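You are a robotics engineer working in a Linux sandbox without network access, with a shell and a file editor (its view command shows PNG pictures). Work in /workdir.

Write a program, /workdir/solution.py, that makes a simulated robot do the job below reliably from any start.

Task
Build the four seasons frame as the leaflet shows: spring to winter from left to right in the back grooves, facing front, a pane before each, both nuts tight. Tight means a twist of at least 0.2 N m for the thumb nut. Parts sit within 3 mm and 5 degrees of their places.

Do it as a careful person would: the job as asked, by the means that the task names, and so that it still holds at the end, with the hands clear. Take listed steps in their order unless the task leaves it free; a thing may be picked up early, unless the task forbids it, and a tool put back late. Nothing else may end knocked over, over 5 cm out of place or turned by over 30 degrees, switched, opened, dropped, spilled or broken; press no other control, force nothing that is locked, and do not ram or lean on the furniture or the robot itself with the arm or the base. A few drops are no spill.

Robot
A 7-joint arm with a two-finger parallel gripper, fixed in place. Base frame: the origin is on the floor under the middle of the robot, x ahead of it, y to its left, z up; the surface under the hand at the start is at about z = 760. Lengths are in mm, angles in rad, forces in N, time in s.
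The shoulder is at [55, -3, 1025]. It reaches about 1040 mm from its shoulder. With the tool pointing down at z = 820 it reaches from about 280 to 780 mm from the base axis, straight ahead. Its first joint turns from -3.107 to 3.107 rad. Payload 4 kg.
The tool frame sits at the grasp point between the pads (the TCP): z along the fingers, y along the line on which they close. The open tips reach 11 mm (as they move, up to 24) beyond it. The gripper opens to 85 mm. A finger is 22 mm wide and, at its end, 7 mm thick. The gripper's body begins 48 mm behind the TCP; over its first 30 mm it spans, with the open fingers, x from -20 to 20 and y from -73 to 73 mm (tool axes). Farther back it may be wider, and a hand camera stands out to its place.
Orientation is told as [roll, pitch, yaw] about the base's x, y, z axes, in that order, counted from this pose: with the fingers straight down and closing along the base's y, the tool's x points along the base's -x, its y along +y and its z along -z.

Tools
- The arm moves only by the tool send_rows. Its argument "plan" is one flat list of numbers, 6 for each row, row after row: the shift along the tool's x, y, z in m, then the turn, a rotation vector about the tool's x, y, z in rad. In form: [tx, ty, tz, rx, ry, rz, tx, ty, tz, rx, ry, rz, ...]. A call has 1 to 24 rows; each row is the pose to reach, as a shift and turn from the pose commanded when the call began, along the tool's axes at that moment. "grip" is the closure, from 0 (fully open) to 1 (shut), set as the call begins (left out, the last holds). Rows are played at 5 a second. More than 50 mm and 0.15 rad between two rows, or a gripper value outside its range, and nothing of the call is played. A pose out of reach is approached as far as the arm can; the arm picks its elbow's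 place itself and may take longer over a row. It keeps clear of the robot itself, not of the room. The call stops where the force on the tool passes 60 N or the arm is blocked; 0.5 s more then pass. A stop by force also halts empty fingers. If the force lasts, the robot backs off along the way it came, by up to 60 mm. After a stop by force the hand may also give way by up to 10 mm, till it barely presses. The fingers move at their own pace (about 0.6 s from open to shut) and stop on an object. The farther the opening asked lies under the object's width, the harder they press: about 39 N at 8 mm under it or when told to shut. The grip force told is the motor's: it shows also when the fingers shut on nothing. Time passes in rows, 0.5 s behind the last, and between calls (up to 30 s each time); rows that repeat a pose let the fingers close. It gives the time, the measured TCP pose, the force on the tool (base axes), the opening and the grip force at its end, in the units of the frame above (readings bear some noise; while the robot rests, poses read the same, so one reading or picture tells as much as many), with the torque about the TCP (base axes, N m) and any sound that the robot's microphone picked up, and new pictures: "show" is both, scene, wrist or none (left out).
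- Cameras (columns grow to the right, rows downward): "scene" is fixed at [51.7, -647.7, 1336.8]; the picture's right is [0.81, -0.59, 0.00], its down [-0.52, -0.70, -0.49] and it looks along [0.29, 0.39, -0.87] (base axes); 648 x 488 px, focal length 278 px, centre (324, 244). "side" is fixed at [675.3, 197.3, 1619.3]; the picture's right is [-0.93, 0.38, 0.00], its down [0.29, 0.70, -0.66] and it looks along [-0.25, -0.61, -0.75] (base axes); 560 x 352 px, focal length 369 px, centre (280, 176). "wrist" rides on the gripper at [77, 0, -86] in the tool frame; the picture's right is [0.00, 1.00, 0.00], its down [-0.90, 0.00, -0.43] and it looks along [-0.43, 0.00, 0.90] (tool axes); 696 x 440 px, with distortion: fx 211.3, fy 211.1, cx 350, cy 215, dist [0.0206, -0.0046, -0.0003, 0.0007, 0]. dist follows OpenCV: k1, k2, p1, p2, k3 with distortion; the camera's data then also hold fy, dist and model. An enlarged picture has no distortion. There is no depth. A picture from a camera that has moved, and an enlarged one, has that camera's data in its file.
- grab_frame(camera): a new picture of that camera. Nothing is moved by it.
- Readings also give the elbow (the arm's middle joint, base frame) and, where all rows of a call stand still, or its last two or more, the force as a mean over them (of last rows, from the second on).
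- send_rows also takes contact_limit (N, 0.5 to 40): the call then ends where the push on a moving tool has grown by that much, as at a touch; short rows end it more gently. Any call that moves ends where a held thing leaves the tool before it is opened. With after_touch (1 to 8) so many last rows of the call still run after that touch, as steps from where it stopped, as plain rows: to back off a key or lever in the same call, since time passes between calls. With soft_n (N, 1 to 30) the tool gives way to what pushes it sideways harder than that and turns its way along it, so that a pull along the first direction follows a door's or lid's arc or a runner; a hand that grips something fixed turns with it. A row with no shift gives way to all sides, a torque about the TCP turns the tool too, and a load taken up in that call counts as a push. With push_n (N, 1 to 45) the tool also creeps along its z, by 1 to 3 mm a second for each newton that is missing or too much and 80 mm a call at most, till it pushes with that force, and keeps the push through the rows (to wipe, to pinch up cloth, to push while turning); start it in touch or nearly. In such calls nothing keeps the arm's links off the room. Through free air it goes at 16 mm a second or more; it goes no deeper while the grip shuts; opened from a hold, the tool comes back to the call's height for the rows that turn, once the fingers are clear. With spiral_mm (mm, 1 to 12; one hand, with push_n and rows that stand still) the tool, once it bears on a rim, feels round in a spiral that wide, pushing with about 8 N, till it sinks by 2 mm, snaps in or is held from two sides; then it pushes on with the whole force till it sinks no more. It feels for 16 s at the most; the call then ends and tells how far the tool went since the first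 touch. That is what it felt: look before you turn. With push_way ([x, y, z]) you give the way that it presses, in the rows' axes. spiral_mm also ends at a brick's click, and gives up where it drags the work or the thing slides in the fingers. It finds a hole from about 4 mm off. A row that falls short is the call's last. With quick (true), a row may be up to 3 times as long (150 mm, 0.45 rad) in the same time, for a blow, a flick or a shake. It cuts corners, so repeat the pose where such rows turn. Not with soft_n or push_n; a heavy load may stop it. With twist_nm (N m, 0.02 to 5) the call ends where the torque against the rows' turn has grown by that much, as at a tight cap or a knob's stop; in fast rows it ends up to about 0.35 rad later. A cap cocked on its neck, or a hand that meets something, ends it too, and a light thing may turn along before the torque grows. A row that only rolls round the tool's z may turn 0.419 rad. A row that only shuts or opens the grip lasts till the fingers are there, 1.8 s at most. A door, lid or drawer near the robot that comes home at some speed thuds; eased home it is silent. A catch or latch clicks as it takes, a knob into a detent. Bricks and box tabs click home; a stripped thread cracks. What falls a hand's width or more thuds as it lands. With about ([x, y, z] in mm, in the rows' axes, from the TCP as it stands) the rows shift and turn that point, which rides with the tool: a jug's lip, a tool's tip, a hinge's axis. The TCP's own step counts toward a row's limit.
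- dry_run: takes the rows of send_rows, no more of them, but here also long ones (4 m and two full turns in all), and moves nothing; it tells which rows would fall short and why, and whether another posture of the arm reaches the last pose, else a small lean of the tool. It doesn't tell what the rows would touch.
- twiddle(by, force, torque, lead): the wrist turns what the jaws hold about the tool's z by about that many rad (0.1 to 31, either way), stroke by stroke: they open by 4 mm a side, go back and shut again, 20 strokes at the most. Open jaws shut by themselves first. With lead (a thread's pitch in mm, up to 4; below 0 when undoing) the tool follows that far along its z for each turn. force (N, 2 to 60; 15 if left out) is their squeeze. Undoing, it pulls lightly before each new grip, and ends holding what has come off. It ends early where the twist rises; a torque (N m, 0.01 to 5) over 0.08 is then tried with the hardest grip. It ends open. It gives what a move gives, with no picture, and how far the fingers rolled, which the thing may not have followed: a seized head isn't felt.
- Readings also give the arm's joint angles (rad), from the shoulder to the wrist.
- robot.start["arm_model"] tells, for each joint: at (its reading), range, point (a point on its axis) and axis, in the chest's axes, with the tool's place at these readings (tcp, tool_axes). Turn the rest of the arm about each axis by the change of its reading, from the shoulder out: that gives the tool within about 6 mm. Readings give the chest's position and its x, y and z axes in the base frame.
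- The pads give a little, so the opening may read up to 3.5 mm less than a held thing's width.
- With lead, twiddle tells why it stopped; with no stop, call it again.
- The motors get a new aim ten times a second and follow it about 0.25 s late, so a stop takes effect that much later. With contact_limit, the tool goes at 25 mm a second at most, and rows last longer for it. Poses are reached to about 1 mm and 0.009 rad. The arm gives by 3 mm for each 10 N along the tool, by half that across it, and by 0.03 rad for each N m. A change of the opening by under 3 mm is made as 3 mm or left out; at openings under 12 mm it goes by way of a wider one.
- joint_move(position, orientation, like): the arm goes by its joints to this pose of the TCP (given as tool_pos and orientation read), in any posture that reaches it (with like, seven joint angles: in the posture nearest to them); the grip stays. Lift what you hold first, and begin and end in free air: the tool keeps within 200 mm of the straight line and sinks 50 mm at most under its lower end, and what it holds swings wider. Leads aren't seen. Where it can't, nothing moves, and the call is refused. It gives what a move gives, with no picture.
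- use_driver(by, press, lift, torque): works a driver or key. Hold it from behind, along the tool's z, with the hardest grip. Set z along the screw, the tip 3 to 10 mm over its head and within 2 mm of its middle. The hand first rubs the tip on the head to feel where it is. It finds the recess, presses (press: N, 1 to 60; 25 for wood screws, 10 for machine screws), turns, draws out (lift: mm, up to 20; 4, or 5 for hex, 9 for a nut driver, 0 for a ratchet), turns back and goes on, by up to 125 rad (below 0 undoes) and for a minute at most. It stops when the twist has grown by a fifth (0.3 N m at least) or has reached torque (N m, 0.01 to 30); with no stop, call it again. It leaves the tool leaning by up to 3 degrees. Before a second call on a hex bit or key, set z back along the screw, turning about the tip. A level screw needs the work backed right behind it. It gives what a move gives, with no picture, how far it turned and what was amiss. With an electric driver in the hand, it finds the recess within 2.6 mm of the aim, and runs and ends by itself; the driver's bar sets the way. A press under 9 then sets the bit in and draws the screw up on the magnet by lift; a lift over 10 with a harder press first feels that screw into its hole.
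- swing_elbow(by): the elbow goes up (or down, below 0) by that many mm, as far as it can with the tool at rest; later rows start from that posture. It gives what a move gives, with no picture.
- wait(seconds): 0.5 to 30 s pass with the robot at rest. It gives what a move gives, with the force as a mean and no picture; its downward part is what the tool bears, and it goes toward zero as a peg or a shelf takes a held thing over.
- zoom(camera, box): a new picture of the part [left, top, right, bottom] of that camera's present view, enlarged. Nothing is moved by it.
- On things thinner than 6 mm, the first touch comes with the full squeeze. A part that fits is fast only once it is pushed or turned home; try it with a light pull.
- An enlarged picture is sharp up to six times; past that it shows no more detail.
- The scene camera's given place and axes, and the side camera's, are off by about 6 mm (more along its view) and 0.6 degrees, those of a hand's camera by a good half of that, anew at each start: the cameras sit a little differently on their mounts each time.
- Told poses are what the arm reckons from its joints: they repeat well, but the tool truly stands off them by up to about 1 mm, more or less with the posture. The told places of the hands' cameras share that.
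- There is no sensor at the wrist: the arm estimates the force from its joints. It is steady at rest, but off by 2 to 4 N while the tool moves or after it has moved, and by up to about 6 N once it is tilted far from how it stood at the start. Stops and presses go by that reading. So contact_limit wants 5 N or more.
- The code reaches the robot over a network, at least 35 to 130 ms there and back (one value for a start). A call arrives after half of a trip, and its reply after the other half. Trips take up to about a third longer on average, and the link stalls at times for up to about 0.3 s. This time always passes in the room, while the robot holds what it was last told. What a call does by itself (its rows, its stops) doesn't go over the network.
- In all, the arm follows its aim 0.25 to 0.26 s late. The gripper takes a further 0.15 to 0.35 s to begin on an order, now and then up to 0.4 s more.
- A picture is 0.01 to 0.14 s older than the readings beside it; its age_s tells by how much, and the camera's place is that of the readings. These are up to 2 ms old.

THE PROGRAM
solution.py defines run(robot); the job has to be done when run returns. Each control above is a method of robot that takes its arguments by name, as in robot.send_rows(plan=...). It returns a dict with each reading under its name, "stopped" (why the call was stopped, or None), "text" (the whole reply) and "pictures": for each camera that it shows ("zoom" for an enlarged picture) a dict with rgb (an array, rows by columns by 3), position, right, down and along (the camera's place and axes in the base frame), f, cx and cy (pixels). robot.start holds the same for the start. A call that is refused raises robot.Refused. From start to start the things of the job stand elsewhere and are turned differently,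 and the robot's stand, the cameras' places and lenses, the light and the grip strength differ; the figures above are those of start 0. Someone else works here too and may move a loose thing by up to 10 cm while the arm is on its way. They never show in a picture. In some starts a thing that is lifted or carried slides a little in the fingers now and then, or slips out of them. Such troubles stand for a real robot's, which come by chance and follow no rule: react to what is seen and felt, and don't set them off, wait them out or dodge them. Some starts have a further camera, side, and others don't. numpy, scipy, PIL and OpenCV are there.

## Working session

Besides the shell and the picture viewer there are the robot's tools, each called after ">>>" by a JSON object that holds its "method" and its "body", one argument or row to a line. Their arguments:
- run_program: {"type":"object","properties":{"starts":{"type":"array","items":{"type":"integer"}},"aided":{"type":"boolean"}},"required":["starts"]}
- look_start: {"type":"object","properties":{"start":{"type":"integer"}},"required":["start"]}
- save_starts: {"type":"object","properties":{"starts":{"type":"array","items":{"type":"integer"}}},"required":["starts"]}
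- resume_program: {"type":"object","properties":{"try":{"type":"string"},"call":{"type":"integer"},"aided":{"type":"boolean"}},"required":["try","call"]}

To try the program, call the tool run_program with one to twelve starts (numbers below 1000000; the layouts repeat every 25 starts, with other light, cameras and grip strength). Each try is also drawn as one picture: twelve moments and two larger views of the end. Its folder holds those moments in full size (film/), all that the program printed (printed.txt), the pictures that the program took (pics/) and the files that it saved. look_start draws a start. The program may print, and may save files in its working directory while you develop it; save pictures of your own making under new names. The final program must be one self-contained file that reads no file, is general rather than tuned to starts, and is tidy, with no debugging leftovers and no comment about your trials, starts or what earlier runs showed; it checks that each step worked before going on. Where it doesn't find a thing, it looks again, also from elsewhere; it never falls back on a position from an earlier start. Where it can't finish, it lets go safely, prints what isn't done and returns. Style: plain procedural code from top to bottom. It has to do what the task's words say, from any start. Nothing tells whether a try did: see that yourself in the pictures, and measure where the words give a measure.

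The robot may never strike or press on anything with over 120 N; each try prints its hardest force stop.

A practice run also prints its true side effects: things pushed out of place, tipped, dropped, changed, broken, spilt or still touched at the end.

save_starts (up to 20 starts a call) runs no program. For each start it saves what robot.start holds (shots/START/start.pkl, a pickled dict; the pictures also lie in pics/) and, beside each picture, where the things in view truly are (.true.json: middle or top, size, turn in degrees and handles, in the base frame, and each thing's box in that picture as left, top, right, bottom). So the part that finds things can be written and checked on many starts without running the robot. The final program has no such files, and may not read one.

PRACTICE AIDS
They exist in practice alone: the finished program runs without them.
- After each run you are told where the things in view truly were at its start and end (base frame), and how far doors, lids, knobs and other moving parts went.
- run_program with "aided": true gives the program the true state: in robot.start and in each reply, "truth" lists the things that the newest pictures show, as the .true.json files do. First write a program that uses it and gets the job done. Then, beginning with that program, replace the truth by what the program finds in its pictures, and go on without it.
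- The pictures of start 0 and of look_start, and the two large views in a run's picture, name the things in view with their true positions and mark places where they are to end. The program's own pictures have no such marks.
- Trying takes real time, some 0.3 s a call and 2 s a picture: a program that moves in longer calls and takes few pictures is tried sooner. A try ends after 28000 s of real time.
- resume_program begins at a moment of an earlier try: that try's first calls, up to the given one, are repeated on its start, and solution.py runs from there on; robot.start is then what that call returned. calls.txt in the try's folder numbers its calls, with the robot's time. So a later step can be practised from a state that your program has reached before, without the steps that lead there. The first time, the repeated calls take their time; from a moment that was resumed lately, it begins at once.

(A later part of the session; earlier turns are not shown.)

```bash
cd /workdir; cat dev/p5_job.py dev/hook.py dev/dbg.py dev/drops.py dev/noscrew.py dev/t2.py dev/t3.py
```

```text
# ---------------------------------------------------------------- fitting the parts into the frame

def sight_base(job, part, x):
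    return sight_under_hand(job, part, "base", [(x + dx, y, z) for dx in (-70, 70) for y in (-34, 34) for z in (0, 60)])


def insert_post(job, part):
    x = part["seat"][0, 3]
    sy = 1 if x >= 0 else -1
    for sx in (1, -1, 1, -1):
        held = measure_held(job, part, job["base"] @ pose((x, 21, 0)) @ QUARTER_TURN, 2.5)
        mouth = sight_base(job, part, x) @ pose((x, 0, 0)) @ QUARTER_TURN
        if enter_corner_first(job, held, mouth, (8 * sx, 3 * sy, 0), 0.35, (-0.21 * sy, 0.09 * sx, 0), 2.6):
            follow(job, [raised(job["aim"], -TENON)], 2, contact_limit=12)
            trace(job, 'home', inv(mouth) @ job["tool"] @ held)
            if height_over(job, held, mouth) < 1.5 - TENON:
                release(job, 28)
                glide(job, [raised(job["tool"], 70)])
                return
    raise Setback("a post did not go into its mortise")


def insert_plate(job, part):
    """Slides a picture or a pane down its grooves, as far as the fingers have room, and lets go."""
    x, y = part["seat"][:2, 3]
    inward = -np.sign(x)
    for side, slack in ((-inward, 0.6), (inward, 0.6), (-inward, 2.5), (inward, 2.5)):
        held = measure_held(job, part, job["base"] @ pose((x + inward * PITCH / 2, 0, POST_TOP)), slack)
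        base = sight_base(job, part, x)
        mouth = base @ pose((x, y, POST_TOP))
        if enter_corner_first(job, held, mouth, (side * PLATE_WIDTH / 2, 0, 0), 0.7, (0, side * 0.14, 0), 4.0):
            tools = [raised(job["tool"], -depth) for depth in np.arange(height_over(job, held, base) + 3)]
            gaps = hand_gaps(tools, 14, placed_boxes(assembly(job, "base"), base)).min(1)
            sink = np.sum(np.minimum.accumulate(gaps) > 2.5)
            start = job["tool"][2, 3]
            follow(job, [raised(job["aim"], -sink)], 5, contact_limit=10)
            trace(job, 'home', inv(base @ part["seat"]) @ job["tool"] @ held)
            if start - job["tool"][2, 3] > sink - 5:
                release(job, 16)
                glide(job, [raised(job["tool"], 50), camera_pose(job, apply(base, (x + 30, -90, 250)), heading(base))])
                return
    raise Setback("a %s did not go into its grooves" % part["name"])


def lay_rail(job, part):
    for _ in range(4):
        hover = raised(job["base"], STUD_TOP + 16) @ inv(job["held"])
        travel(job, hover)
        view = look(job, apply(job["tool"] @ job["held"], [(x, y, 10) for x in (50, 142) for y in (-20, 20)]))
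        held = job["held"] = fit([in_hand(job, view)], RAIL, job["held"], (3, 0.4, 2, 0.006, 0.02, 0.008))["frame"]
        debug('truth', truth_in(job, part, job['tool'] @ held))
        base = sight_base(job, part, 75)
        align(job, raised(base, STUD_TOP + 3) @ inv(held), held[:3, 3])
        trace(job, 'aligned', inv(base) @ job["tool"] @ held)
        follow(job, [raised(job["aim"], POST_TOP - STUD_TOP - 6)], 1.5, contact_limit=8)
        trace(job, 'home', inv(base) @ job["tool"] @ held)
        if height_over(job, held, base) < POST_TOP + 5:
            release(job, 46)
            glide(job, [raised(job["tool"], 50), camera_pose(job, apply(base, (30, -90, 330)), heading(base))])
            return
    raise Setback("the rail did not go onto the studs")


def at_seat(job, part, frame):
    """Whether a part with this pose is in its seat."""
    twins = part["model"]["twins"][:{"picture": 1, "post": 2}.get(part["name"], 4)]
    misses = [difference(job["base"] @ part["seat"], frame @ twin) for twin in twins]
    return any(np.abs(miss[:3]).max() < 2.4 and np.abs(miss[3:]).max() < 0.06 for miss in misses)


def looks_seated(job, part):
    """Looks at a part's seat from where the hand is, and tells whether the part is in it."""
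    frame = job["base"] @ part["seat"]
    view = look(job, corners(part["model"], frame))
    boxes = known_boxes(job, part)
    found = fit([view], part["model"], frame, (1, 1, 0.6 if part["name"] == "rail" else 3, 0.01, 0.01, 0.01), boxes)
    debug('seated', difference(frame, found["frame"]).round(3), truth_in(job, part, frame), likeness(part, [view], frame, boxes) if part["name"] == "picture" else '')
    if part["name"] == "picture" and likeness(part, [view], frame, boxes) < 0.5:
        return False
    return found["quality"] > 0.35 and at_seat(job, part, found["frame"])


def fit_part(job, part):
    """One attempt at a post, picture, pane or the rail, wherever it is. Tells whether it is now in its seat."""
    if part["seat"] is None:
        read_seasons(job)
    frame = sight_stored(job, part) if part["state"] == "stored" else find_loose(job, part)
    if at_seat(job, part, frame):
        return True
    if part["name"] != "picture" and abs(wrap(heading(frame) - bearing(frame))) > 2.5:
        frame = frame @ part["model"]["twins"][1]
    grasp = usual_grasp(job, part, frame) if len(part["tried"]) < 2 else None
    if grasp is None:
        make_handy(job, part, frame)
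        return False
    take(job, part, frame, grasp, USUAL_GRIPS[part["name"]][1])
    if part["name"] == "post":
        insert_post(job, part)
    elif part["name"] == "rail":
        lay_rail(job, part)
    else:
        insert_plate(job, part)
    return looks_seated(job, part)


# ---------------------------------------------------------------- the thumb nuts

def nut_grasp(job, nut, spots):
    """The tool pose from above on a nut's wheel that leaves the hand the most room."""
    boxes = known_boxes(job) + [box for spot in spots for box in placed_boxes(NUT, pose(spot + (0, 0, 8)))]
    point = apply(nut, (0, 0, -WHEEL_HEIGHT / 2)) + (0, 0, WHEEL_HEIGHT / 2 - NUT_GRIP)
    if lean(nut) > 0.3:
        point[2] = max(point[2], TABLE_Z + BOARD_HEIGHT + 0.5)
        turns = [np.clip(wrap(np.arctan2(nut[1, 2], nut[0, 2]) - bearing(nut)), -2.85, 2.85)]
    else:
        turns = np.radians(sorted(range(-160, 161, 10), key=abs))
    tools = np.concatenate([grasps_from_above(point, bearing(nut) + turn) for turn in turns])
    room = np.minimum(hand_gaps(raised(tools, 1), 2 * NUT_RADIUS + PLAY, boxes).min(1), 5)
    score = np.round(room - 10 * np.abs(tools[:, 2, 0])) - 100 * ~workable(job, raised(tools, 10))
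    return tools[np.argmax(score)]


def take_nut(job):
    """Grips a loose nut squarely by its wheel."""
    opening = 2 * NUT_RADIUS + PLAY
    for _ in range(5):
        nut, spots = find_nut(job)
        grasp = nut_grasp(job, nut, spots)
        back = within_reach(job, grasp @ pose((0, 0, -30)))
        travel(job, back, grip=closure(opening))
        view = look(job, around(nut_middle(nut), 25))
        if fit([view], NUT, nut, (1, 1, 0.5, 0.01, 0.01, 0))["quality"] < 0.3:
            continue
        if (not follow(job, [grasp @ pose((0, 0, -12)), grasp, grasp], 10, contact_limit=10)
                or abs(set_opening(job, 0) - 2 * NUT_RADIUS) > 2.5):
            raise Setback("the fingers did not get round a thumb nut")
        held = inv(job["tool"]) @ nut
        trace(job, 'gripped', held)
        job.update({"held": held, "hold width": 2 * NUT_RADIUS - 2})
        glide(job, [raised(job["aim"], 15)], 10)
        if -held[2, 2] > np.cos(0.05):
            job["held"] = pose((held[0, 3], 0, held[2, 3]), np.diag([1.0, -1, -1]))
            return
        lay_nut_flat(job, spots)
    raise Setback("a thumb nut could not be gripped")


def stud_top(job, part):
    return job["base"] @ pose((part["seat"][0, 3], 0, STUD_TOP))


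def set_nut_on_stud(job, part):
    for _ in range(5):
        hover = raised(stud_top(job, part), NUT_HEIGHT + 32) @ inv(job["held"])
        travel(job, hover)
        view = look(job, around(apply(job["tool"] @ job["held"], (0, 0, 0)), 20))
        held = job["held"] = fit([in_hand(job, view)], NUT, job["held"], (2, 0.5, 1.2, 0.01, 0.05, 0))["frame"]
        sight_base(job, part, part["seat"][0, 3] - 20)
        stud = stud_top(job, part)
        align(job, raised(stud, NUT_HEIGHT + 4) @ inv(held), held[:3, 3])
        trace(job, 'aligned', inv(stud) @ job['tool'] @ held)
        touch(job, 14)
        trace(job, 'touched', inv(stud) @ job['tool'] @ held)
        if height_over(job, held, stud) > NUT_HEIGHT - 2:
            follow(job, [job["aim"]] * 2, push_n=8, spiral_mm=2.5)
            job["aim"] = job["tool"]
            trace(job, 'felt', inv(stud) @ job['tool'] @ held)
        if height_over(job, held, stud) < NUT_HEIGHT - 2:
            job["held"] = None
            return
    raise Setback("a thumb nut did not go onto its stud")


def twiddle(job, angle, torque, **options):
    """Turns the nut between the fingers down its thread. Tells whether the twist rose before the angle was done."""
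    reply = note(job, job["robot"].twiddle(by=angle, lead=THREAD_PITCH, torque=torque, **options))
    job["aim"] = job["tool"]
    return "twist" in str(reply["stopped"])


def over_stud(job, part, height):
    """The tool pose that grips a nut whose top is this high above its stud's top."""
    stud = stud_top(job, part)
    return tool_pose(apply(stud, (0, 0, height + fingertip(2 * NUT_RADIUS) - NUT_GRIP)), heading(stud))


def nut_height(job, part):
    """Looks at a stud from above. Tells how far its nut's top lies over its own, or None if it has no nut."""
    stud = stud_top(job, part)
    travel(job, over_stud(job, part, NUT_HEIGHT + 22), grip=closure(44))
    found = fit([look(job, around(stud[:3, 3], 28))], NUT, raised(stud, 7), (0.5, 0.5, 4, 0.005, 0.005, 0))
    debug('nut height', found["frame"][2, 3] - stud[2, 3])
    return found["frame"][2, 3] - stud[2, 3] if found["quality"] > 0.35 else None


def screw_down(job, part, stopped):
    """Turns the nut on a stud down until it bears on the rail, then tightens it. Tells whether that worked."""
    for _ in range(8):
        height = nut_height(job, part)
        if height is None:
            return False
        glide(job, [over_stud(job, part, height + 8)], 15, grip=closure(36))
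        align(job, over_stud(job, part, height), (0, 0, fingertip(2 * NUT_RADIUS)))
        if stopped and height < NUT_TOP - STUD_TOP + 2.2:
            debug('before', truth_nut(job, stud_top(job, part)))
            twiddle(job, 1.0, FINAL_TORQUE, force=60)
            debug('after', truth_nut(job, stud_top(job, part)))
            glide(job, [raised(job["aim"], 50)], grip=closure(44))
            return True
        stopped = twiddle(job, 31.0, RUN_DOWN_TORQUE)
    return False


def fit_nut(job, part):
    """One attempt at a thumb nut. Tells whether it is now tight."""
    if part["state"] == "stored" or nut_height(job, part) is None:
        take_nut(job)
        part["state"] = "loose"
        set_nut_on_stud(job, part)
        twiddle(job, 6.0, RUN_DOWN_TORQUE)
    return screw_down(job, part, False)


# ---------------------------------------------------------------- the whole job

def find_work(job):
    """Finds the base and the boards, and calibrates the hand's camera on the base."""
    for _ in range(3):
        try:
            job["missing"] = list(ASSEMBLIES)
            survey(job)
            if job["base"][:2, 1] @ job["base"][:2, 3] < 0:
                job["base"] = turned_round(job["base"])
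            calibrate(job)
            debug('calib', difference(np.eye(4), job["correction"]).round(4), job["base"][:3, 3], np.degrees(heading(job["base"])))
            return
        except Setback as trouble:
            print("Setback:", trouble)
    raise Setback("the kit was not found")


def install(job, part):
    """Works at one part until it is in its place, starting afresh from what is seen after each setback."""
    job["part"] = part
    for _ in range(14):
        try:
            if job["missing"]:
                survey(job)
            if fit_nut(job, part) if part["name"] == "nut" else fit_part(job, part):
                part["state"] = "built"
                checkpoint(job)
                return
        except (Setback, job["robot"].Refused) as trouble:
            print("Setback:", trouble)
            let_go(job)
        checkpoint(job)
    raise Setback("a %s could not be fitted" % part["name"])


def build(job):
    """Fits all parts in order, then tightens the first nut once more, since the second has drawn the rail down."""
    for part in job["parts"]:
        if part["state"] != "built":
            install(job, part)
    job["parts"][-2]["state"] = "loose"
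    install(job, job["parts"][-2])


def run(robot):
    start = robot.start
    job = {"robot": robot, "parts": kit_parts(), "held": None, "correction": np.eye(4),
           "lens": start["pictures"]["wrist"],
           "shoulder": np.add(start["arm_model"]["point"][1], start["chest position"])}
    note(job, start)
    job["aim"] = job["tool"]
    job["mount"] = inv(job["tool"]) @ picture_frame(job["lens"])
    try:
        find_work(job)
        checkpoint(job)
        build(job)
        print("The frame is built and both nuts are tight.")
    except (Setback, robot.Refused) as trouble:
        print("Stopped:", trouble)
        let_go(job)
        print("Not done:", ", ".join(p["name"] for p in job["parts"] if p["state"] != "built"))


# ---- development hooks
import pickle, sys, time, builtins
_log = open('log.txt', 'w', buffering=1)
def print(*a):
    if str(a[0]).startswith(('Setback', '!')): a = a + ('[%d]' % _C[0].n,)
    builtins.print(*a, file=_log)
    if str(a[0]).startswith(('SETBACK', 'Setback', 'Stopped', 'In doubt', '!', 'Not', 'The')): builtins.print(*a)
def truth_nut(job, stud):
    T = job['robot'].grab_frame(camera='wrist').get('truth') or []
    return [(t['centre'], t['yaw']) for t in T if t['name'] == 'thumb nut' and np.linalg.norm(np.array(t['centre']) - stud[:3, 3]) < 20]
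np.set_printoptions(suppress=True, linewidth=200)
_C = []; _fit = fit; _n = [0]; _LOG = []
def fit(views, part, guess, spread, others=()):
    r = _fit(views, part, guess, spread, others)
    _n[0] += 1
    who = sys._getframe(1).f_code.co_name
    if who in ('match_nut', '<genexpr>'):
        _n[0] -= 1
        return r
    return report(who, views, part, guess, spread, others, r)
_match_nut = match_nut
def match_nut(views, centre, slack):
    t = time.process_time()
    r = _match_nut(views, centre, slack)
    _n[0] += 1
    report('match_nut %.1fs %s' % (time.process_time() - t, r is not None), views, NUT, pose(centre), slack, (), _fit(views, NUT, pose(centre) if r is None else r, [.01]*3+[0]*3))
    return r
def report(who, views, part, guess, spread, others, r):
    print('  fit%03d %s q=%.2f n=%d' % (_n[0], who, r['quality'], r['count']), r['frame'][:3, 3].round(1), 'yaw %.1f lean %.1f' % (np.degrees(heading(r['frame'])), np.degrees(lean(r['frame']))), 'd', (difference(guess, r['frame'])*[1,1,1,57.3,57.3,57.3]).round(1))
    for i, v in enumerate(views):
        cv2.imwrite('fit%03d_%d.jpg' % (_n[0], i), draw(v, part, r, i)[..., ::-1], [cv2.IMWRITE_JPEG_QUALITY, 85])
    pickle.dump(dict(views=[dict({k: x for k, x in v.items() if k not in ('features', 'rgb')}, png=cv2.imencode('.png', v['rgb'])[1]) for v in views], part=part, guess=guess, spread=spread, others=others, frame=r['frame']), open('fit%03d.pkl' % _n[0], 'wb'))
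    return r
_note = note
def note(job, reply):
    job['reply'] = reply
    for line in reply['text'].split('\n'):
        if not line.startswith(('time', 'tool_pos', 'orient', 'ft_f', 'mean f', 'wrist_t', 'width', 'grasp_f', 'joint', 'elbow', 'chest')):
            print('  [%.0f s, call %d] %s' % (reply['time'], getattr(job['robot'], 'n', 0), line[:140]))
    return _note(job, reply)
def trace(job, tag, frame=None):
    print('  %s t=%.0f' % (tag, job['reply']['time']), '' if frame is None else (difference(np.eye(4), frame)*[1,1,1,57.3,57.3,57.3]).round(1), 'F', job['reply']['ft_force'], 'w', job['width'])
class Counted:
    def __init__(self, robot, n=0):
        _C[:] = [self]; self._r = robot; self.n = n; self.start = robot.start; self.Refused = robot.Refused; self.last = robot.start
    def __getattr__(self, name):
        f = getattr(self._r, name)
        def g(**k):
            self.last = f(**k)
            self.n += 1
            return self.last
        return g
def checkpoint(job):
    n = job['robot'].n
    lens = dict(job['lens'], rgb=job['lens']['rgb'].shape)
    pickle.dump(dict({k: v for k, v in job.items() if k not in ('robot', 'reply')}, lens=lens, n=n, fits=_n[0]), open('state_%d.pkl' % n, 'wb'))
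    print('== checkpoint call', n, 't', job['reply']['time'], ''.join(p['state'][0] for p in job['parts']))
def truth_in(job, part, frame):
    T = job['robot'].last.get('truth')
    if not T: return None
    T = T['things'] if isinstance(T, dict) else T
    c = apply(frame, part['model']['boxes'][-1][1].mean(1)); T = [t for t in T if 'board' not in t['name']] or T
    if part['name'] == 'post': c = apply(frame, (0, 0, 51))
    if part['name'] == 'nut': c = nut_middle(frame)
    t = min(T, key=lambda t: np.linalg.norm(np.array(t['centre']) - c))
    return t['name'], (frame[:3, :3].T @ (np.array(t['centre']) - c)).round(1), t['yaw'], t['tilt']
_run = run
def run(robot):
    if 'RESUME' in globals():
        import base64
        job = pickle.loads(base64.b64decode(RESUME))
        job['robot'] = Counted(robot, job['n']); _n[0] = job['fits']
        job['lens']['rgb'] = np.zeros(job['lens']['rgb'], np.uint8)
        job['reply'] = robot.start
        return guarded(globals().get('experiment', build), job, job['robot'])
    c = Counted(robot)
    return guarded(_run, c, c)
def guarded(f, arg, c):
    try:
        f(arg)
        print('ALL DONE')
    except Setback as e:
        import traceback
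        print('SETBACK at call', c.n, e, [fr.name for fr in traceback.extract_tb(e.__traceback__)])
        for cam in ('wrist', 'scene'):
            r = c.grab_frame(camera=cam)
def debug(*a):
    print('  #', *a)
def draw(view, part, res, i=0, guess=None):
    im=view['rgb'].copy()
    if 'pieces' not in res: return im
    p=res['pieces']; m=p['view']==i
    uv=project(view,apply(res['frame'],p['points'][m])); n=p['normal'][m]; s=res['support'][m]/p['weight'][m]
    for u,nn,ss in zip(uv,n,s):
        t=np.array([nn[1],-nn[0]])*4
        cv2.line(im,tuple(np.rint((u-t)*16).astype(int)),tuple(np.rint((u+t)*16).astype(int)),(0,255,0) if ss>.3 else (255,0,0),1,cv2.LINE_AA,4)
    return im
def told(pic):
    A=np.array([pic['right'],pic['down'],pic['along']],float).T
    return pose(pic['position'],Rotation.from_matrix(A).as_matrix())
def edge_resid(views,part,res):
    p=res['pieces']; out={}
    for k in range(len(p['edge'])):
        if res['support'][k]<.15: continue
        v=views[p['view'][k]]
        r=(res['matches'][k]-project(v,apply(res['frame'],p['points'][k])))@p['normal'][k]
        out.setdefault(p['edge'][k],[]).append((r,p['jacobian'][k,:3]))
    for e,l in sorted(out.items()):
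        J=np.array([x[1] for x in l]); r=np.array([x[0] for x in l])
        d=np.linalg.solve(J.T@J+np.eye(3)*.5,J.T@r)
        print(part['edges'][e].round(1).tolist(),len(l),d.round(2))


# practice only: opens the fingers once on the way with some parts, to exercise the recovery
_travel = travel; _D = {}
def travel(job, goal, height, **options):
    if job['held'] is not None:
        if not _D:
            rng = _D['rng'] = np.random.default_rng(int(abs(job['correction'][0, 3]) * 1e6) % 100000)
            _D['which'] = [int(rng.choice(c)) for c, p in (((0, 1, 2), .4), ((3, 4, 5, 6), .6), ((7, 8, 9, 10), .5), ((11,), .35), ((12, 13), .4)) if rng.random() < p]
        index = [p is job['part'] for p in job['parts']].index(True)
        if index in _D['which'] and not job['part'].get('dropped'):
            job['part']['dropped'] = True
            start = job['aim']; top = max(height, start[2, 3])
            a, b = (within_reach(job, raised(e, max(0, top - e[2, 3]))) for e in (start, goal))
            share = float(np.clip(_D['rng'].uniform(-0.1, 1.2), 0, 1))
            glide(job, [a, shifted(a, difference(a, b) * share)])
            print('! drop', index, job['part']['name'], '%.1f' % share)
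            set_opening(job, job['width'] + 14); set_opening(job, 0)
    return _travel(job, goal, height, **options)
def build(job):
    for part in job["parts"]:
        if part["state"] != "built":
            try: install(job, part)
            except Setback as e:
                print('! gave up', e)
                if part['name'] in ('post', 'rail'): raise
    final_check(job)


def twiddle(job, angle, torque, **options):
    set_opening(job, 40)
def screw_down(job, part, stopped):
    glide(job, [raised(job["aim"], 50)], grip=closure(44))
    return True
exec(open('/workdir/dev/dd.py').read())
import json
def debug(*a): pass
def layout(s):
    T=[t for f in glob.glob('/workdir/shots/%d/pics/*.true.json'%s) for t in json.load(open(f))['things']]
    get=lambda n:[t for t in T if t['name']==n][0]
    fr=lambda t,z,d=0: pose((*t['centre'][:2],z),rot_z(np.radians(t['yaw']+d)))
    job={'parts':kit_parts(),'table':760.,'shoulder':np.array([55.8,-3.5,1024.7])}
    job['base']=fr(get('frame base'),780)
    job['post board']=fr(get('top rail'),768,-90)@pose((-55,0,0))
    job['plate board']=fr(get('summer picture'),768)
    P=np.unique([t['centre'] for t in T if t['name'].endswith('picture')],axis=0)
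    job['plate board'][:2,3]=P[:,:2].mean(0); job['plate board']=job['plate board']@pose((-48,1,0))
    assert len(P)==4
    return job
if __name__=='__main__':
  for s in range(25):
    try: job=layout(s)
    except Exception as e: print(s,'no layout',repr(e)); continue
    out=[]
    for i,p in enumerate(job['parts'][:12]):
        if p['seat'] is None: p['seat']=pose((BAYS[i-3],GROOVE_Y,0))
        p['state']='loose'; f=job[p['board']]@p['place']
        if p['name']=='rail': f=facing_out(f)
        g=usual_grasp(job,p,f)
        if g is None:
            try:
                g,w,r=plan_regrasp(job,p,f); out.append('RE(w%d %s)'%(w,(inv(job['base'])@g)[:3,2].round(1)))
            except Setback: out.append('NONE')
        else:
            d=np.linalg.norm(arm_span(job,[raised(g,20)]))
            top=(inv(f)@g@pose((0,0,24.3)))[2,3]-USUAL_GRIPS[p['name']][0][2]
            out.append('%d%s%s'%(round(np.degrees(np.arcsin(g[2,0]))),'!%d'%d if d>716 else '','^' if top>4 else ''))
        p['state']='built'
    print(s,' '.join(out),flush=True)
exec(open('/workdir/dev/dd.py').read())
def debug(*a): LOG.append(a)
def truth_in(*a): pass
MID={'post':(0,0,51),'picture':(0,0,43),'pane':(0,0,43),'rail':(0,0,5)}
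ims=[]
for k in sys.argv[1:]:
  for f in sorted(glob.glob('runs/018*/drop_%s.pkl'%k)):
    d=load_drop(f); job=d['job']; LOG=[]; t=time.time()
    for p,n in zip(job['parts'],kit_parts()): p.update(model=n['model'],tried=[]); p.setdefault('seat',n['seat'])
    part=d['part']; part['last seen']=d['lost']; part['print']=np.random.rand(27*31,3)
    seq=[d['views'],d['close']]
    def look_around(*a): 
        if not seq: raise Setback('out of views')
        return seq.pop(0)
    try:
        fr=find_loose(job,part); t1=time.time()
    except Setback as e: print(d['tag'],e); continue
    r=fit(d['close'],part['model'],fr,[.01]*3+[0]*3,known_boxes(job))
    msg='%s err %s tilt %d/%d q%.2f n%d %.0fs'%(d['tag'],(apply(fr,MID[k])-d['truth'][0]['centre']).round(1),np.degrees(lean(fr)),d['truth'][0]['tilt'],r['quality'],r['count'],t1-t)
    if usual_grasp(job,part,fr) is not None: print(msg,'USUAL',flush=True); continue
    try:
        g,w,rest=plan_regrasp(job,part,fr); B=inv(job['base'])
        print(msg,'| w',w,(B@g)[:3,2].round(1),'->',(B@rest[0])[:3,3].round(),(B@rest[0]@inv(fr)@g)[:3,2].round(1),[l[1:] for l in LOG if l[0]=='plan' and l[1]==w][0][1:],'%.0fs'%(time.time()-t1),flush=True)
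    except Setback as e: print(msg,'| NO PLAN',flush=True)
```

```bash
cd /workdir; cat dev/p1_vision.py; cat dev/dd.py dev/off.py dev/ed.py dev/scan.py; nproc
```

```text
# ---------------------------------------------------------------- geometry

def rot(vector):
    return Rotation.from_rotvec(vector).as_matrix()


def rot_z(angle):
    return rot([0.0, 0.0, angle])


def pose(position=(0, 0, 0), axes=np.eye(3)):
    """A 4 x 4 pose from a position and a matrix whose columns are the axes."""
    matrix = np.eye(4)
    matrix[:3, :3] = axes
    matrix[:3, 3] = position
    return matrix


def shifted(frame, step):
    """The frame after a shift and a turn (six numbers) along its own axes."""
    return frame @ pose(step[:3], rot(step[3:]))


def apply(frame, points):
    return np.asarray(points, float) @ frame[:3, :3].T + frame[:3, 3]


def difference(start, end):
    """The shift and turn, along the axes of start, that lead to end."""
    step = inv(start) @ end
    return np.r_[step[:3, 3], Rotation.from_matrix(step[:3, :3]).as_rotvec()]


def heading(frame):
    return np.arctan2(frame[1, 0], frame[0, 0])


def lean(frame):
    return np.arccos(np.clip(frame[2, 2], -1, 1))


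def turned_round(frame):
    return frame @ pose(axes=rot_z(np.pi))


def levelled(frame, height):
    return pose((*frame[:2, 3], height), rot_z(heading(frame)))


QUARTER_TURN = pose(axes=rot_z(np.pi / 2))


# ---------------------------------------------------------------- part models
# A model holds the edges that show in pictures and the boxes that hide things.

def outline(corners):
    return [(corners[i - 1], corners[i]) for i in range(len(corners))]


def rectangle(x0, x1, y0, y1, z):
    return outline([(x0, y0, z), (x1, y0, z), (x1, y1, z), (x0, y1, z)])


def circle(x, y, z, radius, sides=16):
    angles = np.arange(sides) * 2 * np.pi / sides
    return outline([(x + radius * np.cos(a), y + radius * np.sin(a), z) for a in angles])


def uprights(xs, ys, z0, z1):
    return [((x, y, z0), (x, y, z1)) for x in xs for y in ys]


def box_edges(x0, x1, y0, y1, z0, z1):
    return (rectangle(x0, x1, y0, y1, z0) + rectangle(x0, x1, y0, y1, z1)
            + uprights((x0, x1), (y0, y1), z0, z1))


def model(edges, boxes):
    return {"edges": np.array(edges, float).reshape(-1, 2, 3),
            "boxes": [(np.eye(4), np.array(b, float).reshape(3, 2)) for b in boxes]}


def placed_boxes(part, frame):
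    return [(frame @ own, np.array(limits)) for own, limits in part["boxes"]]


def combined(*placed):
    """One model from several (model, pose) pairs."""
    return {"edges": np.concatenate([apply(f, m["edges"]) for m, f in placed]),
            "boxes": [b for m, f in placed for b in placed_boxes(m, f)]}


def ribs(core, tip, z0, z1):
    """Edges and boxes of the three ribs that form the two grooves on a post's side."""
    edges = uprights([tip], (-12, 12), z0, z1) + uprights([tip], (-6.9, -2.7, 2.7, 6.9), z0, z1 - 4)
    boxes = []
    for y0, y1, top0, top1 in ((-12, -6.9, -12, -8.4), (-2.7, 2.7, -1.2, 1.2), (6.9, 12, 8.4, 12)):
        edges += [((tip, y0, z0), (tip, y1, z0)), ((tip, top0, z1), (tip, top1, z1))]
        boxes.append((min(core, tip), max(core, tip), y0, y1, z0, z1 - 1))
    return edges, boxes


def with_grips(shape, bulk, *grips):
    """Adds what is needed to find and handle a loose part.

    bulk is its main box, and its twins are the half turns that leave that box where it is. Each grip tells an axis
    to close along, the width there, points to grip at, and how far at least the fingertips have to pass them.
    """
    limits = np.array(bulk, float).reshape(3, 2)
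    middle = pose(limits.mean(1))
    twins = [middle @ np.diag([x, y, x * y, 1]) @ inv(middle) for x, y in ((1, 1), (-1, -1), (1, -1), (-1, 1))]
    return dict(shape, bulk=limits, twins=twins, grips=grips)


def post_model():
    """Origin: the middle of the tenon's end; z up the post and y through its two grooved sides."""
    edges = rectangle(-3, 3, -8, 8, 0) + uprights((-3, 3), (-8, 8), 0, TENON)
    boxes = [(-3, 3, -8, 8, 0, TENON), (-3, 3, -12, 12, TENON, POST_LENGTH)]
    for side in (-1, 1):
        more_edges, more_boxes = ribs(3 * side, 7 * side, TENON, POST_LENGTH)
        edges += more_edges + [((-7, 12 * side, z), (7, 12 * side, z)) for z in (TENON, POST_LENGTH)]
        boxes += more_boxes
    points = [(0, 0, z) for z in (36, 58, 74, 88)]
    return with_grips(combined((model(edges, boxes), QUARTER_TURN)), (-12, 12, -7, 7, TENON, POST_LENGTH),
                      (0, 24, points, -2), (1, 14, points, -2))


def base_model():
    """Origin: the middle of the top face; x to the right and y to the back."""
    edges = rectangle(-144.9, 144.9, -BASE_HALF_WIDTH, BASE_HALF_WIDTH, 0)
    boxes = [(-145, 145, -BASE_HALF_WIDTH, BASE_HALF_WIDTH, -20, 0)]
    for x in MORTISES:
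        edges += rectangle(x - 3.4, x + 3.4, -8.4, 8.4, 0)
    for side in (-1, 1):
        tip, core, back = (side * (2 * PITCH + d) for d in (-7, -3, 9))
        more_edges, more_boxes = ribs(core, tip, 0, POST_TOP)
        edges += more_edges + uprights([back], (-12, 12), 0, POST_TOP)
        for z in (0, POST_TOP):
            edges += [((tip, y, z), (back, y, z)) for y in (-12, 12)] + [((back, -12, z), (back, 12, z))]
        stud = side * STUD_X
        boxes += more_boxes + [(min(core, back), max(core, back), -12, 12, 0, POST_TOP),
                               (stud - 3.5, stud + 3.5, -3.5, 3.5, POST_TOP, STUD_TOP)]
    return model(edges, boxes)


def plate_model():
    """A picture or a pane. Origin: the middle of its lower edge; a picture faces along -y."""
    size = (-PLATE_WIDTH / 2, PLATE_WIDTH / 2, -1.5, 1.5, 0, PLATE_HEIGHT)
    return with_grips(model(box_edges(*size), [size]), size,
                      (0, PLATE_WIDTH, [(0, 0, z) for z in (14, 28, 43, 58, 72)], 1.5),
                      (1, 3, [(x, 0, z) for x in (-14, 0, 14) for z in (14, 72)], 0))


def rail_model():
    """Origin: the middle of its underside."""
    size = (-RAIL_LENGTH / 2, RAIL_LENGTH / 2, -RAIL_WIDTH / 2, RAIL_WIDTH / 2, 0, RAIL_HEIGHT)
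    holes = [e for x in (-STUD_X, STUD_X) for z in (0, RAIL_HEIGHT) for e in circle(x, 0, z, 4.0, 12)]
    points = [(x, 0, RAIL_HEIGHT / 2) for x in range(-90, 91, 30)]
    return with_grips(model(box_edges(*size) + holes, [size]), size,
                      (1, RAIL_WIDTH, points, 3.5), (2, RAIL_HEIGHT, points, 0))


def nut_model():
    """Origin: the middle of its top face."""
    edges = (circle(0, 0, 0, 3.9, 12) + circle(0, 0, -NUT_HEIGHT, 7, 12)
             + [e for z in (0, -WHEEL_HEIGHT) for e in circle(0, 0, z, NUT_RADIUS + 0.1, 24)])
    strip = model([], [(-0.96 * NUT_RADIUS, 0.96 * NUT_RADIUS, -3.3, 3.3, -WHEEL_HEIGHT, 0)])
    return combined((model(edges, []), np.eye(4)), *[(strip, pose(axes=rot_z(k * np.pi / 6))) for k in range(6)])


def post_board_model():
    """Origin: the middle of its top face."""
    sockets = [(-63, -47, y - 13, y + 13, 0, 16) for y in (-30, 38, 106)]
    rests = [(31, 79, y - 5, y + 5, 0, 8) for y in (-90, 90)]
    return model(rectangle(-100, 100, -150, 150, 0), sockets + rests + [(-100, 100, -150, 150, -BOARD_HEIGHT, 0)])


def plate_board_model():
    """Origin: the middle of its top face."""
    holders = [(x - 33.7, x + 33.7, y - 7, y + 7, 0, HOLDER_HEIGHT) for x in (-48, 48) for y in (-100, -34, 32, 98)]
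    return model(rectangle(-100, 100, -140, 140, 0) + [e for h in holders for e in rectangle(*h[:4], HOLDER_HEIGHT)],
                 holders + [(-100, 100, -140, 140, -BOARD_HEIGHT, 0)])


BASE, POST, PLATE, RAIL, NUT = base_model(), post_model(), plate_model(), rail_model(), nut_model()
ASSEMBLIES = {"base": BASE, "post board": post_board_model(), "plate board": plate_board_model()}


def kit_parts():
    """The loose parts in the leaflet's order, each with its place on its board and its seat in the frame."""
    def part(name, shape, board, place, seat):
        return {"name": name, "model": shape, "board": board, "place": place, "seat": seat, "state": "stored",
                "tried": [], "dragged": []}

    rows = (-100, -34, 32, 98)
    parts = [part("post", POST, "post board", pose((-55, y, 2)) @ QUARTER_TURN, pose((x, 0, -TENON)) @ QUARTER_TURN)
             for y, x in zip((-30, 38, 106), MORTISES)]
    parts += [part("picture", PLATE, "plate board", pose((48, y, 0)), None) for y in rows]
    parts += [part("pane", PLATE, "plate board", pose((-48, y, 0)), pose((x, -GROOVE_Y, 0)))
              for y, x in zip(rows, BAYS[::-1])]
    parts.append(part("rail", RAIL, "post board", pose((55, 0, 8)) @ QUARTER_TURN, pose((0, 0, POST_TOP))))
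    return parts + [part("nut", NUT, None, None, pose((x, 0, NUT_TOP))) for x in (STUD_X, -STUD_X)]


def bulk_points(shape):
    """A grid of points that fills a part's main box."""
    return np.array(list(product(*[np.linspace(low, high, 2 + int((high - low) / 10)) for low, high in shape["bulk"]])))


def hand_boxes(tool, width):
    """Boxes that hold the fingers and the gripper's body at this opening."""
    half = width / 2
    tip = fingertip(width) + 1.5
    boxes = [(-40, 40, -75, 75, -120, -52)]
    for inner, outer, depth, z0, z1 in ((0.3, 9, 12.5, tip - 41, tip), (3, 17, 12.5, tip - 41, tip - 8),
                                        (3, 30, 16, -60, tip - 30), (3, 65, 21, -60, tip - 44)):
        boxes += [(-depth, depth, half + inner, half + outer, z0, z1),
                  (-depth, depth, -half - outer, -half - inner, z0, z1)]
    return placed_boxes(model([], boxes), tool)


def hand_balls(width):
    """Balls (x, y, z, radius in the tool's frame) that fill the hand at this opening, its camera and the wrist."""
    half, tip = width / 2, fingertip(width)
    finger = [(x, half + y, tip, 0) for x in (-11, 0, 11) for y in (0, 7)]
    finger += [(x, half + 3.6, tip - z, 3.6) for x in (-7.4, 0, 7.4) for z in (5, 12)]
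    finger += [(x, half + y, tip - z, 7) for x in (-6.5, 6.5) for y, z in ((7, 21), (10, 32), (18, 42))]
    finger += [(x, y, z, 9) for x in (-6, 6) for y, z in np.linspace((half + 23, tip - 51), (60, -76), 4)]
    finger += [(0, half / 2 + 8, tip - 68, 20), (78, 15, -96, 20), (78, 45, -96, 20)]
    trunk = [(0, 0, -100, 43), (50, 0, -120, 25)] + [(0, 0, -z, 54) for z in range(155, 340, 45)]
    return np.r_[finger, np.array(finger) * (1, -1, 1, 1), trunk]


def carried(frames, points):
    """Where the same points lie for each of many poses."""
    frames = np.asarray(frames)
    return points @ frames[:, :3, :3].transpose(0, 2, 1) + frames[:, None, :3, 3]


def box_gaps(points, boxes):
    """The distance from each point to the nearest box; negative inside one."""
    gaps = np.full(points.shape[:-1], np.inf)
    for frame, limits in boxes:
        outside = np.abs(apply(inv(frame), points) - limits.mean(1)) - np.ptp(limits, axis=1) / 2
        gaps = np.minimum(gaps, np.linalg.norm(np.maximum(outside, 0), axis=-1) + np.minimum(outside.max(-1), 0))
    return gaps


def hand_gaps(tools, width, boxes):
    """For each tool pose, the distance from each of the hand's balls to the nearest box."""
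    balls = hand_balls(width)
    return box_gaps(carried(tools, balls[:, :3]), boxes) - balls[:, 3]


def fingertip(width):
    """How far the fingertips reach beyond the TCP at this opening."""
    return float(np.interp(width, (0, 15, 30, 45, 60, 72, 85), (24.3, 24.2, 23.4, 21.7, 19, 15.8, 11)))


# ---------------------------------------------------------------- fitting models to pictures

def make_view(picture, frame, boxes=()):
    """A picture ready for measuring; frame is its camera's pose (right, down, along)."""
    level = np.log(picture["rgb"].astype(np.float32) + 12)
    features = np.dstack([level.mean(2), 2 * (level[..., 0] - level[..., 1]),
                          2 * (level[..., 1] - level[..., 2])])
    return {"rgb": picture["rgb"], "features": features, "frame": frame, "f": picture["f"],
            "centre": np.array([picture["cx"], picture["cy"]]) - 0.5, "boxes": list(boxes)}


def project(view, points):
    local = apply(inv(view["frame"]), points)
    return view["f"] * local[..., :2] / np.maximum(local[..., 2:], 1.0) + view["centre"]


def in_sight(view, points, boxes, margin=3):
    """Which points lie inside the picture with no box between them and the camera."""
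    pixels = project(view, points)
    size = np.array(view["rgb"].shape[1::-1])
    seen = np.all((pixels > margin) & (pixels < size - 1 - margin), axis=-1)
    seen &= apply(inv(view["frame"]), points)[..., 2] > 20
    for frame, limits in list(boxes) + view["boxes"]:
        back = inv(frame)
        eye = apply(back, view["frame"][:3, 3])
        ray = apply(back, points) - eye + 1e-9
        near, far = (limits[:, 0] + 0.15 - eye) / ray, (limits[:, 1] - 0.15 - eye) / ray
        enter, leave = np.minimum(near, far).max(-1), np.maximum(near, far).min(-1)
        seen &= ~((enter < leave) & (enter < 1) & (leave > 0))
    return seen


def sample(image, pixels):
    """The image's values at an array of pixel positions."""
    flat = pixels.reshape(-1, 2).astype(np.float32)
    padded = np.resize(flat, (-(-len(flat) // 1024), 1024, 2))
    values = cv2.remap(image, padded[..., 0], padded[..., 1], cv2.INTER_LINEAR,
                       borderMode=cv2.BORDER_REPLICATE)
    return values.reshape(-1, *image.shape[2:])[:len(flat)].reshape(*pixels.shape[:-1], *image.shape[2:])


def edge_pieces(view, part, frame, others, reach):
    """Cuts the visible edges into pieces and reads the picture's contrast across each."""
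    edges = part["edges"]
    ends = project(view, apply(frame, edges))
    counts = np.clip(np.ceil(np.linalg.norm(ends[:, 1] - ends[:, 0], axis=1) / 22), 1, 24).astype(int)
    owner = np.repeat(np.arange(len(edges)), counts)
    middle = np.concatenate([(np.arange(n) + 0.5) / n for n in counts])
    shares = middle[:, None] + np.linspace(-0.4, 0.4, 7) / counts[owner, None]
    points = edges[owner, :1] + shares[..., None] * (edges[owner, 1:] - edges[owner, :1])
    world = apply(frame, points)
    pixels = project(view, world)
    along = pixels[:, -1] - pixels[:, 0]
    length = np.linalg.norm(along, axis=1)
    keep = in_sight(view, world[:, ::3], placed_boxes(part, frame) + list(others)).all(1) & (length > 2)
    if not keep.any():
        return None
    points, pixels, along, length = points[keep, 3], pixels[keep], along[keep], length[keep]
    normal = np.c_[-along[:, 1], along[:, 0]] / length[:, None]
    offsets = np.arange(-reach, reach + 1)
    strips = sample(view["features"], pixels[:, :, None] + offsets[:, None] * normal[:, None, None])
    slope = gaussian_filter1d(strips.mean(1), 1.0, axis=1, order=1)
    moves = [project(view, apply(shifted(frame, step), points)) for step in np.eye(6) * 1e-3]
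    jacobian = np.stack([((m - pixels[:, 3]) * normal).sum(1) * 1e3 for m in moves], axis=1)
    scale = view["f"] / apply(inv(view["frame"]) @ frame, points)[:, 2]
    return {"points": points, "pixels": pixels[:, 3], "normal": normal, "jacobian": jacobian,
            "contrast": np.linalg.norm(slope, axis=2), "scale": scale, "edge": owner[keep],
            "weight": np.clip(length / 12, 0.3, 1.0)}


def gather_pieces(views, part, frame, others, reach):
    found = [(i, edge_pieces(view, part, frame, others, reach)) for i, view in enumerate(views)]
    found = [dict(p, view=np.full(len(p["edge"]), i)) for i, p in found if p is not None]
    if not found:
        return None
    pieces = {key: np.concatenate([p[key] for p in found]) for key in found[0]}
    contrast = pieces["contrast"]
    left, right = np.roll(contrast, 1, axis=1), np.roll(contrast, -1, axis=1)
    peak = (contrast >= left) & (contrast > right)
    peak[:, [0, -1]] = False
    excess = np.maximum(contrast - 1.5 * np.median(contrast, axis=1, keepdims=True), 0)
    pieces["strength"] = peak * excess / (excess + 0.03) * pieces["weight"][:, None]
    pieces["offset"] = (np.arange(-reach, reach + 1)
                        + peak * 0.5 * (right - left) / np.maximum(2 * contrast - left - right, 1e-6))
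    return pieces


def settle(pieces, step, prior, spread, widths):
    """Pulls a pose step onto the nearest edges, within ever narrower bands (pixels)."""
    rows = np.arange(len(pieces["edge"]))
    jacobian = pieces["jacobian"]
    noise = np.maximum(0.5, 0.15 * pieces["scale"])
    for width in widths:
        band = np.maximum(width, 1.6 * noise)
        miss = pieces["offset"] - (jacobian @ step)[:, None]
        support = pieces["strength"] * np.exp(-0.5 * (miss / band[:, None]) ** 2)
        best = support.argmax(1)
        support, offset = support[rows, best], pieces["offset"][rows, best]
        weight = support / band ** 2
        information = jacobian.T @ (weight[:, None] * jacobian) + np.diag(spread ** -2.0)
        step = np.linalg.solve(information, jacobian.T @ (weight * offset) + prior / spread ** 2)
    return step, support, offset, information


def fit(views, part, guess, spread, others=()):
    """The part's pose that matches the pictures best.

    spread tells how far the guess may be off along and about the part's axes.
    The result's quality is the share of the visible edges that the pictures show.
    """
    spread = np.maximum(np.array(spread, float), 1e-5)
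    nothing = {"frame": guess, "quality": 0.0, "count": 0}
    pieces = gather_pieces(views, part, guess, others, 4)
    if pieces is None:
        return nothing
    travel = np.linalg.norm(pieces["jacobian"] * spread, axis=1)
    reach = int(np.clip(3 * np.percentile(travel, 90) + 6, 8, 150))
    pieces = gather_pieces(views, part, guess, others, reach)
    blur = max(1.0, np.median(travel) / 7)
    landscape = grey_dilation(pieces["strength"], structure=np.zeros((1, 2 * int(blur) + 1)))
    landscape = gaussian_filter1d(landscape, blur, axis=1)
    trials = np.random.default_rng(0).normal(size=(6000, 6)) * 1.2
    trials[0] = 0
    columns = np.clip(np.rint((trials * spread) @ pieces["jacobian"].T).astype(int) + reach, 0, 2 * reach)
    scores = landscape[np.arange(len(landscape)), columns].sum(1)
    best_score, best_step = -np.inf, None
    for index in np.r_[0, np.argsort(-scores)[:24]]:
        step, support, _, _ = settle(pieces, trials[index] * spread, np.zeros(6), spread,
                                     blur * np.array([2, 1.5, 1, 0.7, 0.4, 0, 0]))
        score = support.sum() - 0.01 * len(support) * np.sum((step / spread) ** 2) / 2
        if score > best_score:
            best_score, best_step = score, step
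    frame = shifted(guess, best_step)
    for _ in range(2):
        pieces = gather_pieces(views, part, frame, others, 10)
        if pieces is None:
            return nothing
        step, support, offset, information = settle(pieces, np.zeros(6), difference(frame, guess),
                                                    spread, (2, 1.5, 1, 0))
        frame = shifted(frame, step)
    return {"frame": frame, "quality": support.sum() / pieces["weight"].sum(), "count": len(support),
            "doubt": np.sqrt(np.diag(inv(information))), "support": support, "pieces": pieces,
            "matches": pieces["pixels"] + offset[:, None] * pieces["normal"]}
exec(open('/workdir/dev/off.py').read())
def unpack(v):
    return make_view(dict(rgb=cv2.imdecode(v['png'],1),f=v['f'],cx=v['centre'][0]+.5,cy=v['centre'][1]+.5),v['frame'],v['boxes'])
def load_drop(f):
    d=pickle.load(open(f,'rb')); d['views']=[unpack(v) for v in d['views']]; d['close']=[unpack(v) for v in d['close']]
    d['part']=d['job']['parts'][d['index']]; d['tag']=f.split('start')[1].replace('/drop_',' ')[:-4]
    for n,z in (('base',780),('post board',768),('plate board',768)): d['job'][n][2,3]=z
    return d
def sheet(ims,cols,out,scale=1):
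    ims=list(ims)+[np.zeros_like(ims[0])]*(-len(ims)%cols)
    im=np.vstack([np.hstack(ims[i:i+cols]) for i in range(0,len(ims),cols)])
    cv2.imwrite(out,cv2.resize(im,None,fx=scale,fy=scale,interpolation=cv2.INTER_AREA)[...,::-1])
def label(im,t):
    im=im.copy(); cv2.putText(im,t,(6,26),0,.9,(255,255,0),2); return im
import sys,pickle,glob,time
sys.path.insert(0,'/workdir/dev')
src=''.join(open('/workdir/dev/'+f).read() for f in ('p0_head.py','p1_vision.py','p1b_search.py','p2_motion.py','p3_find.py','p4_take.py','p5_job.py','dbg.py'))
exec(src)
from mont import mont
np.set_printoptions(suppress=True,linewidth=200)
def debug(*a): print('  #',*a)
def load(run,n):
    d=pickle.load(open(glob.glob('/workdir/runs/%s*/fit%03d.pkl'%(run,n))[0],'rb'))
    vs=[]
    for v in d['views']:
        rgb=cv2.imdecode(v['png'],1)
        w=make_view(dict(rgb=rgb,f=v['f'],cx=v['centre'][0]+.5,cy=v['centre'][1]+.5),v['frame'],v['boxes']); vs.append(w)
    d['views']=vs
    return d
def load_pic(path):
    import json
    j=json.load(open(path[:-4]+'.json')); j['rgb']=cv2.imread(path)[...,::-1].copy()
    return make_view(j,picture_frame(j))
def edit(p,f):
    p='/workdir/dev/'+p+'.py'; s=open(p).read(); t=f(s); open(p,'w').write(t)
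def sub(s,a,b):
    assert a in s, a[:60]
    return s.replace(a,b)
def cut(s,a,b,new):
    i=s.index(a); j=s.index(b,i) if b else len(s); return s[:i]+new+s[j:]
import sys,glob,re,os
import numpy as np
for d in sorted(glob.glob('/workdir/runs/%s_*'%sys.argv[1])):
    f=d+'/log.txt' if os.path.exists(d+'/log.txt') else d+'/printed.txt'
    L=open(f).read().split('\n')
    q={}
    for l in L:
        m=re.match(r'\s+fit\d+ (\w+) q=([\d.]+) n=(\d+)',l)
        if m and m[1] not in('find_assembly',): q.setdefault(m[1],[]).append(float(m[2]))
    touch=[float(l.split()[2]) for l in L if l.startswith('  # touch')]
    print('==',os.path.basename(d),[l for l in L if 'checkpoint' in l][-1:] , 'DONE' if 'ALL DONE' in L else '')
    print('   minq',{k:min(v) for k,v in q.items()})
    print('   touch',touch,'aligned',sum('aligned' in l for l in L))
    for l in L:
        if re.search(r'SETBACK|Traceback|Error|out of reach|blocked|left|sound|thud|^ *!',l) or ('stopped' in l and 'as much as was asked' not in l and 'twist' not in l): print('  ',l[:200])
2
```

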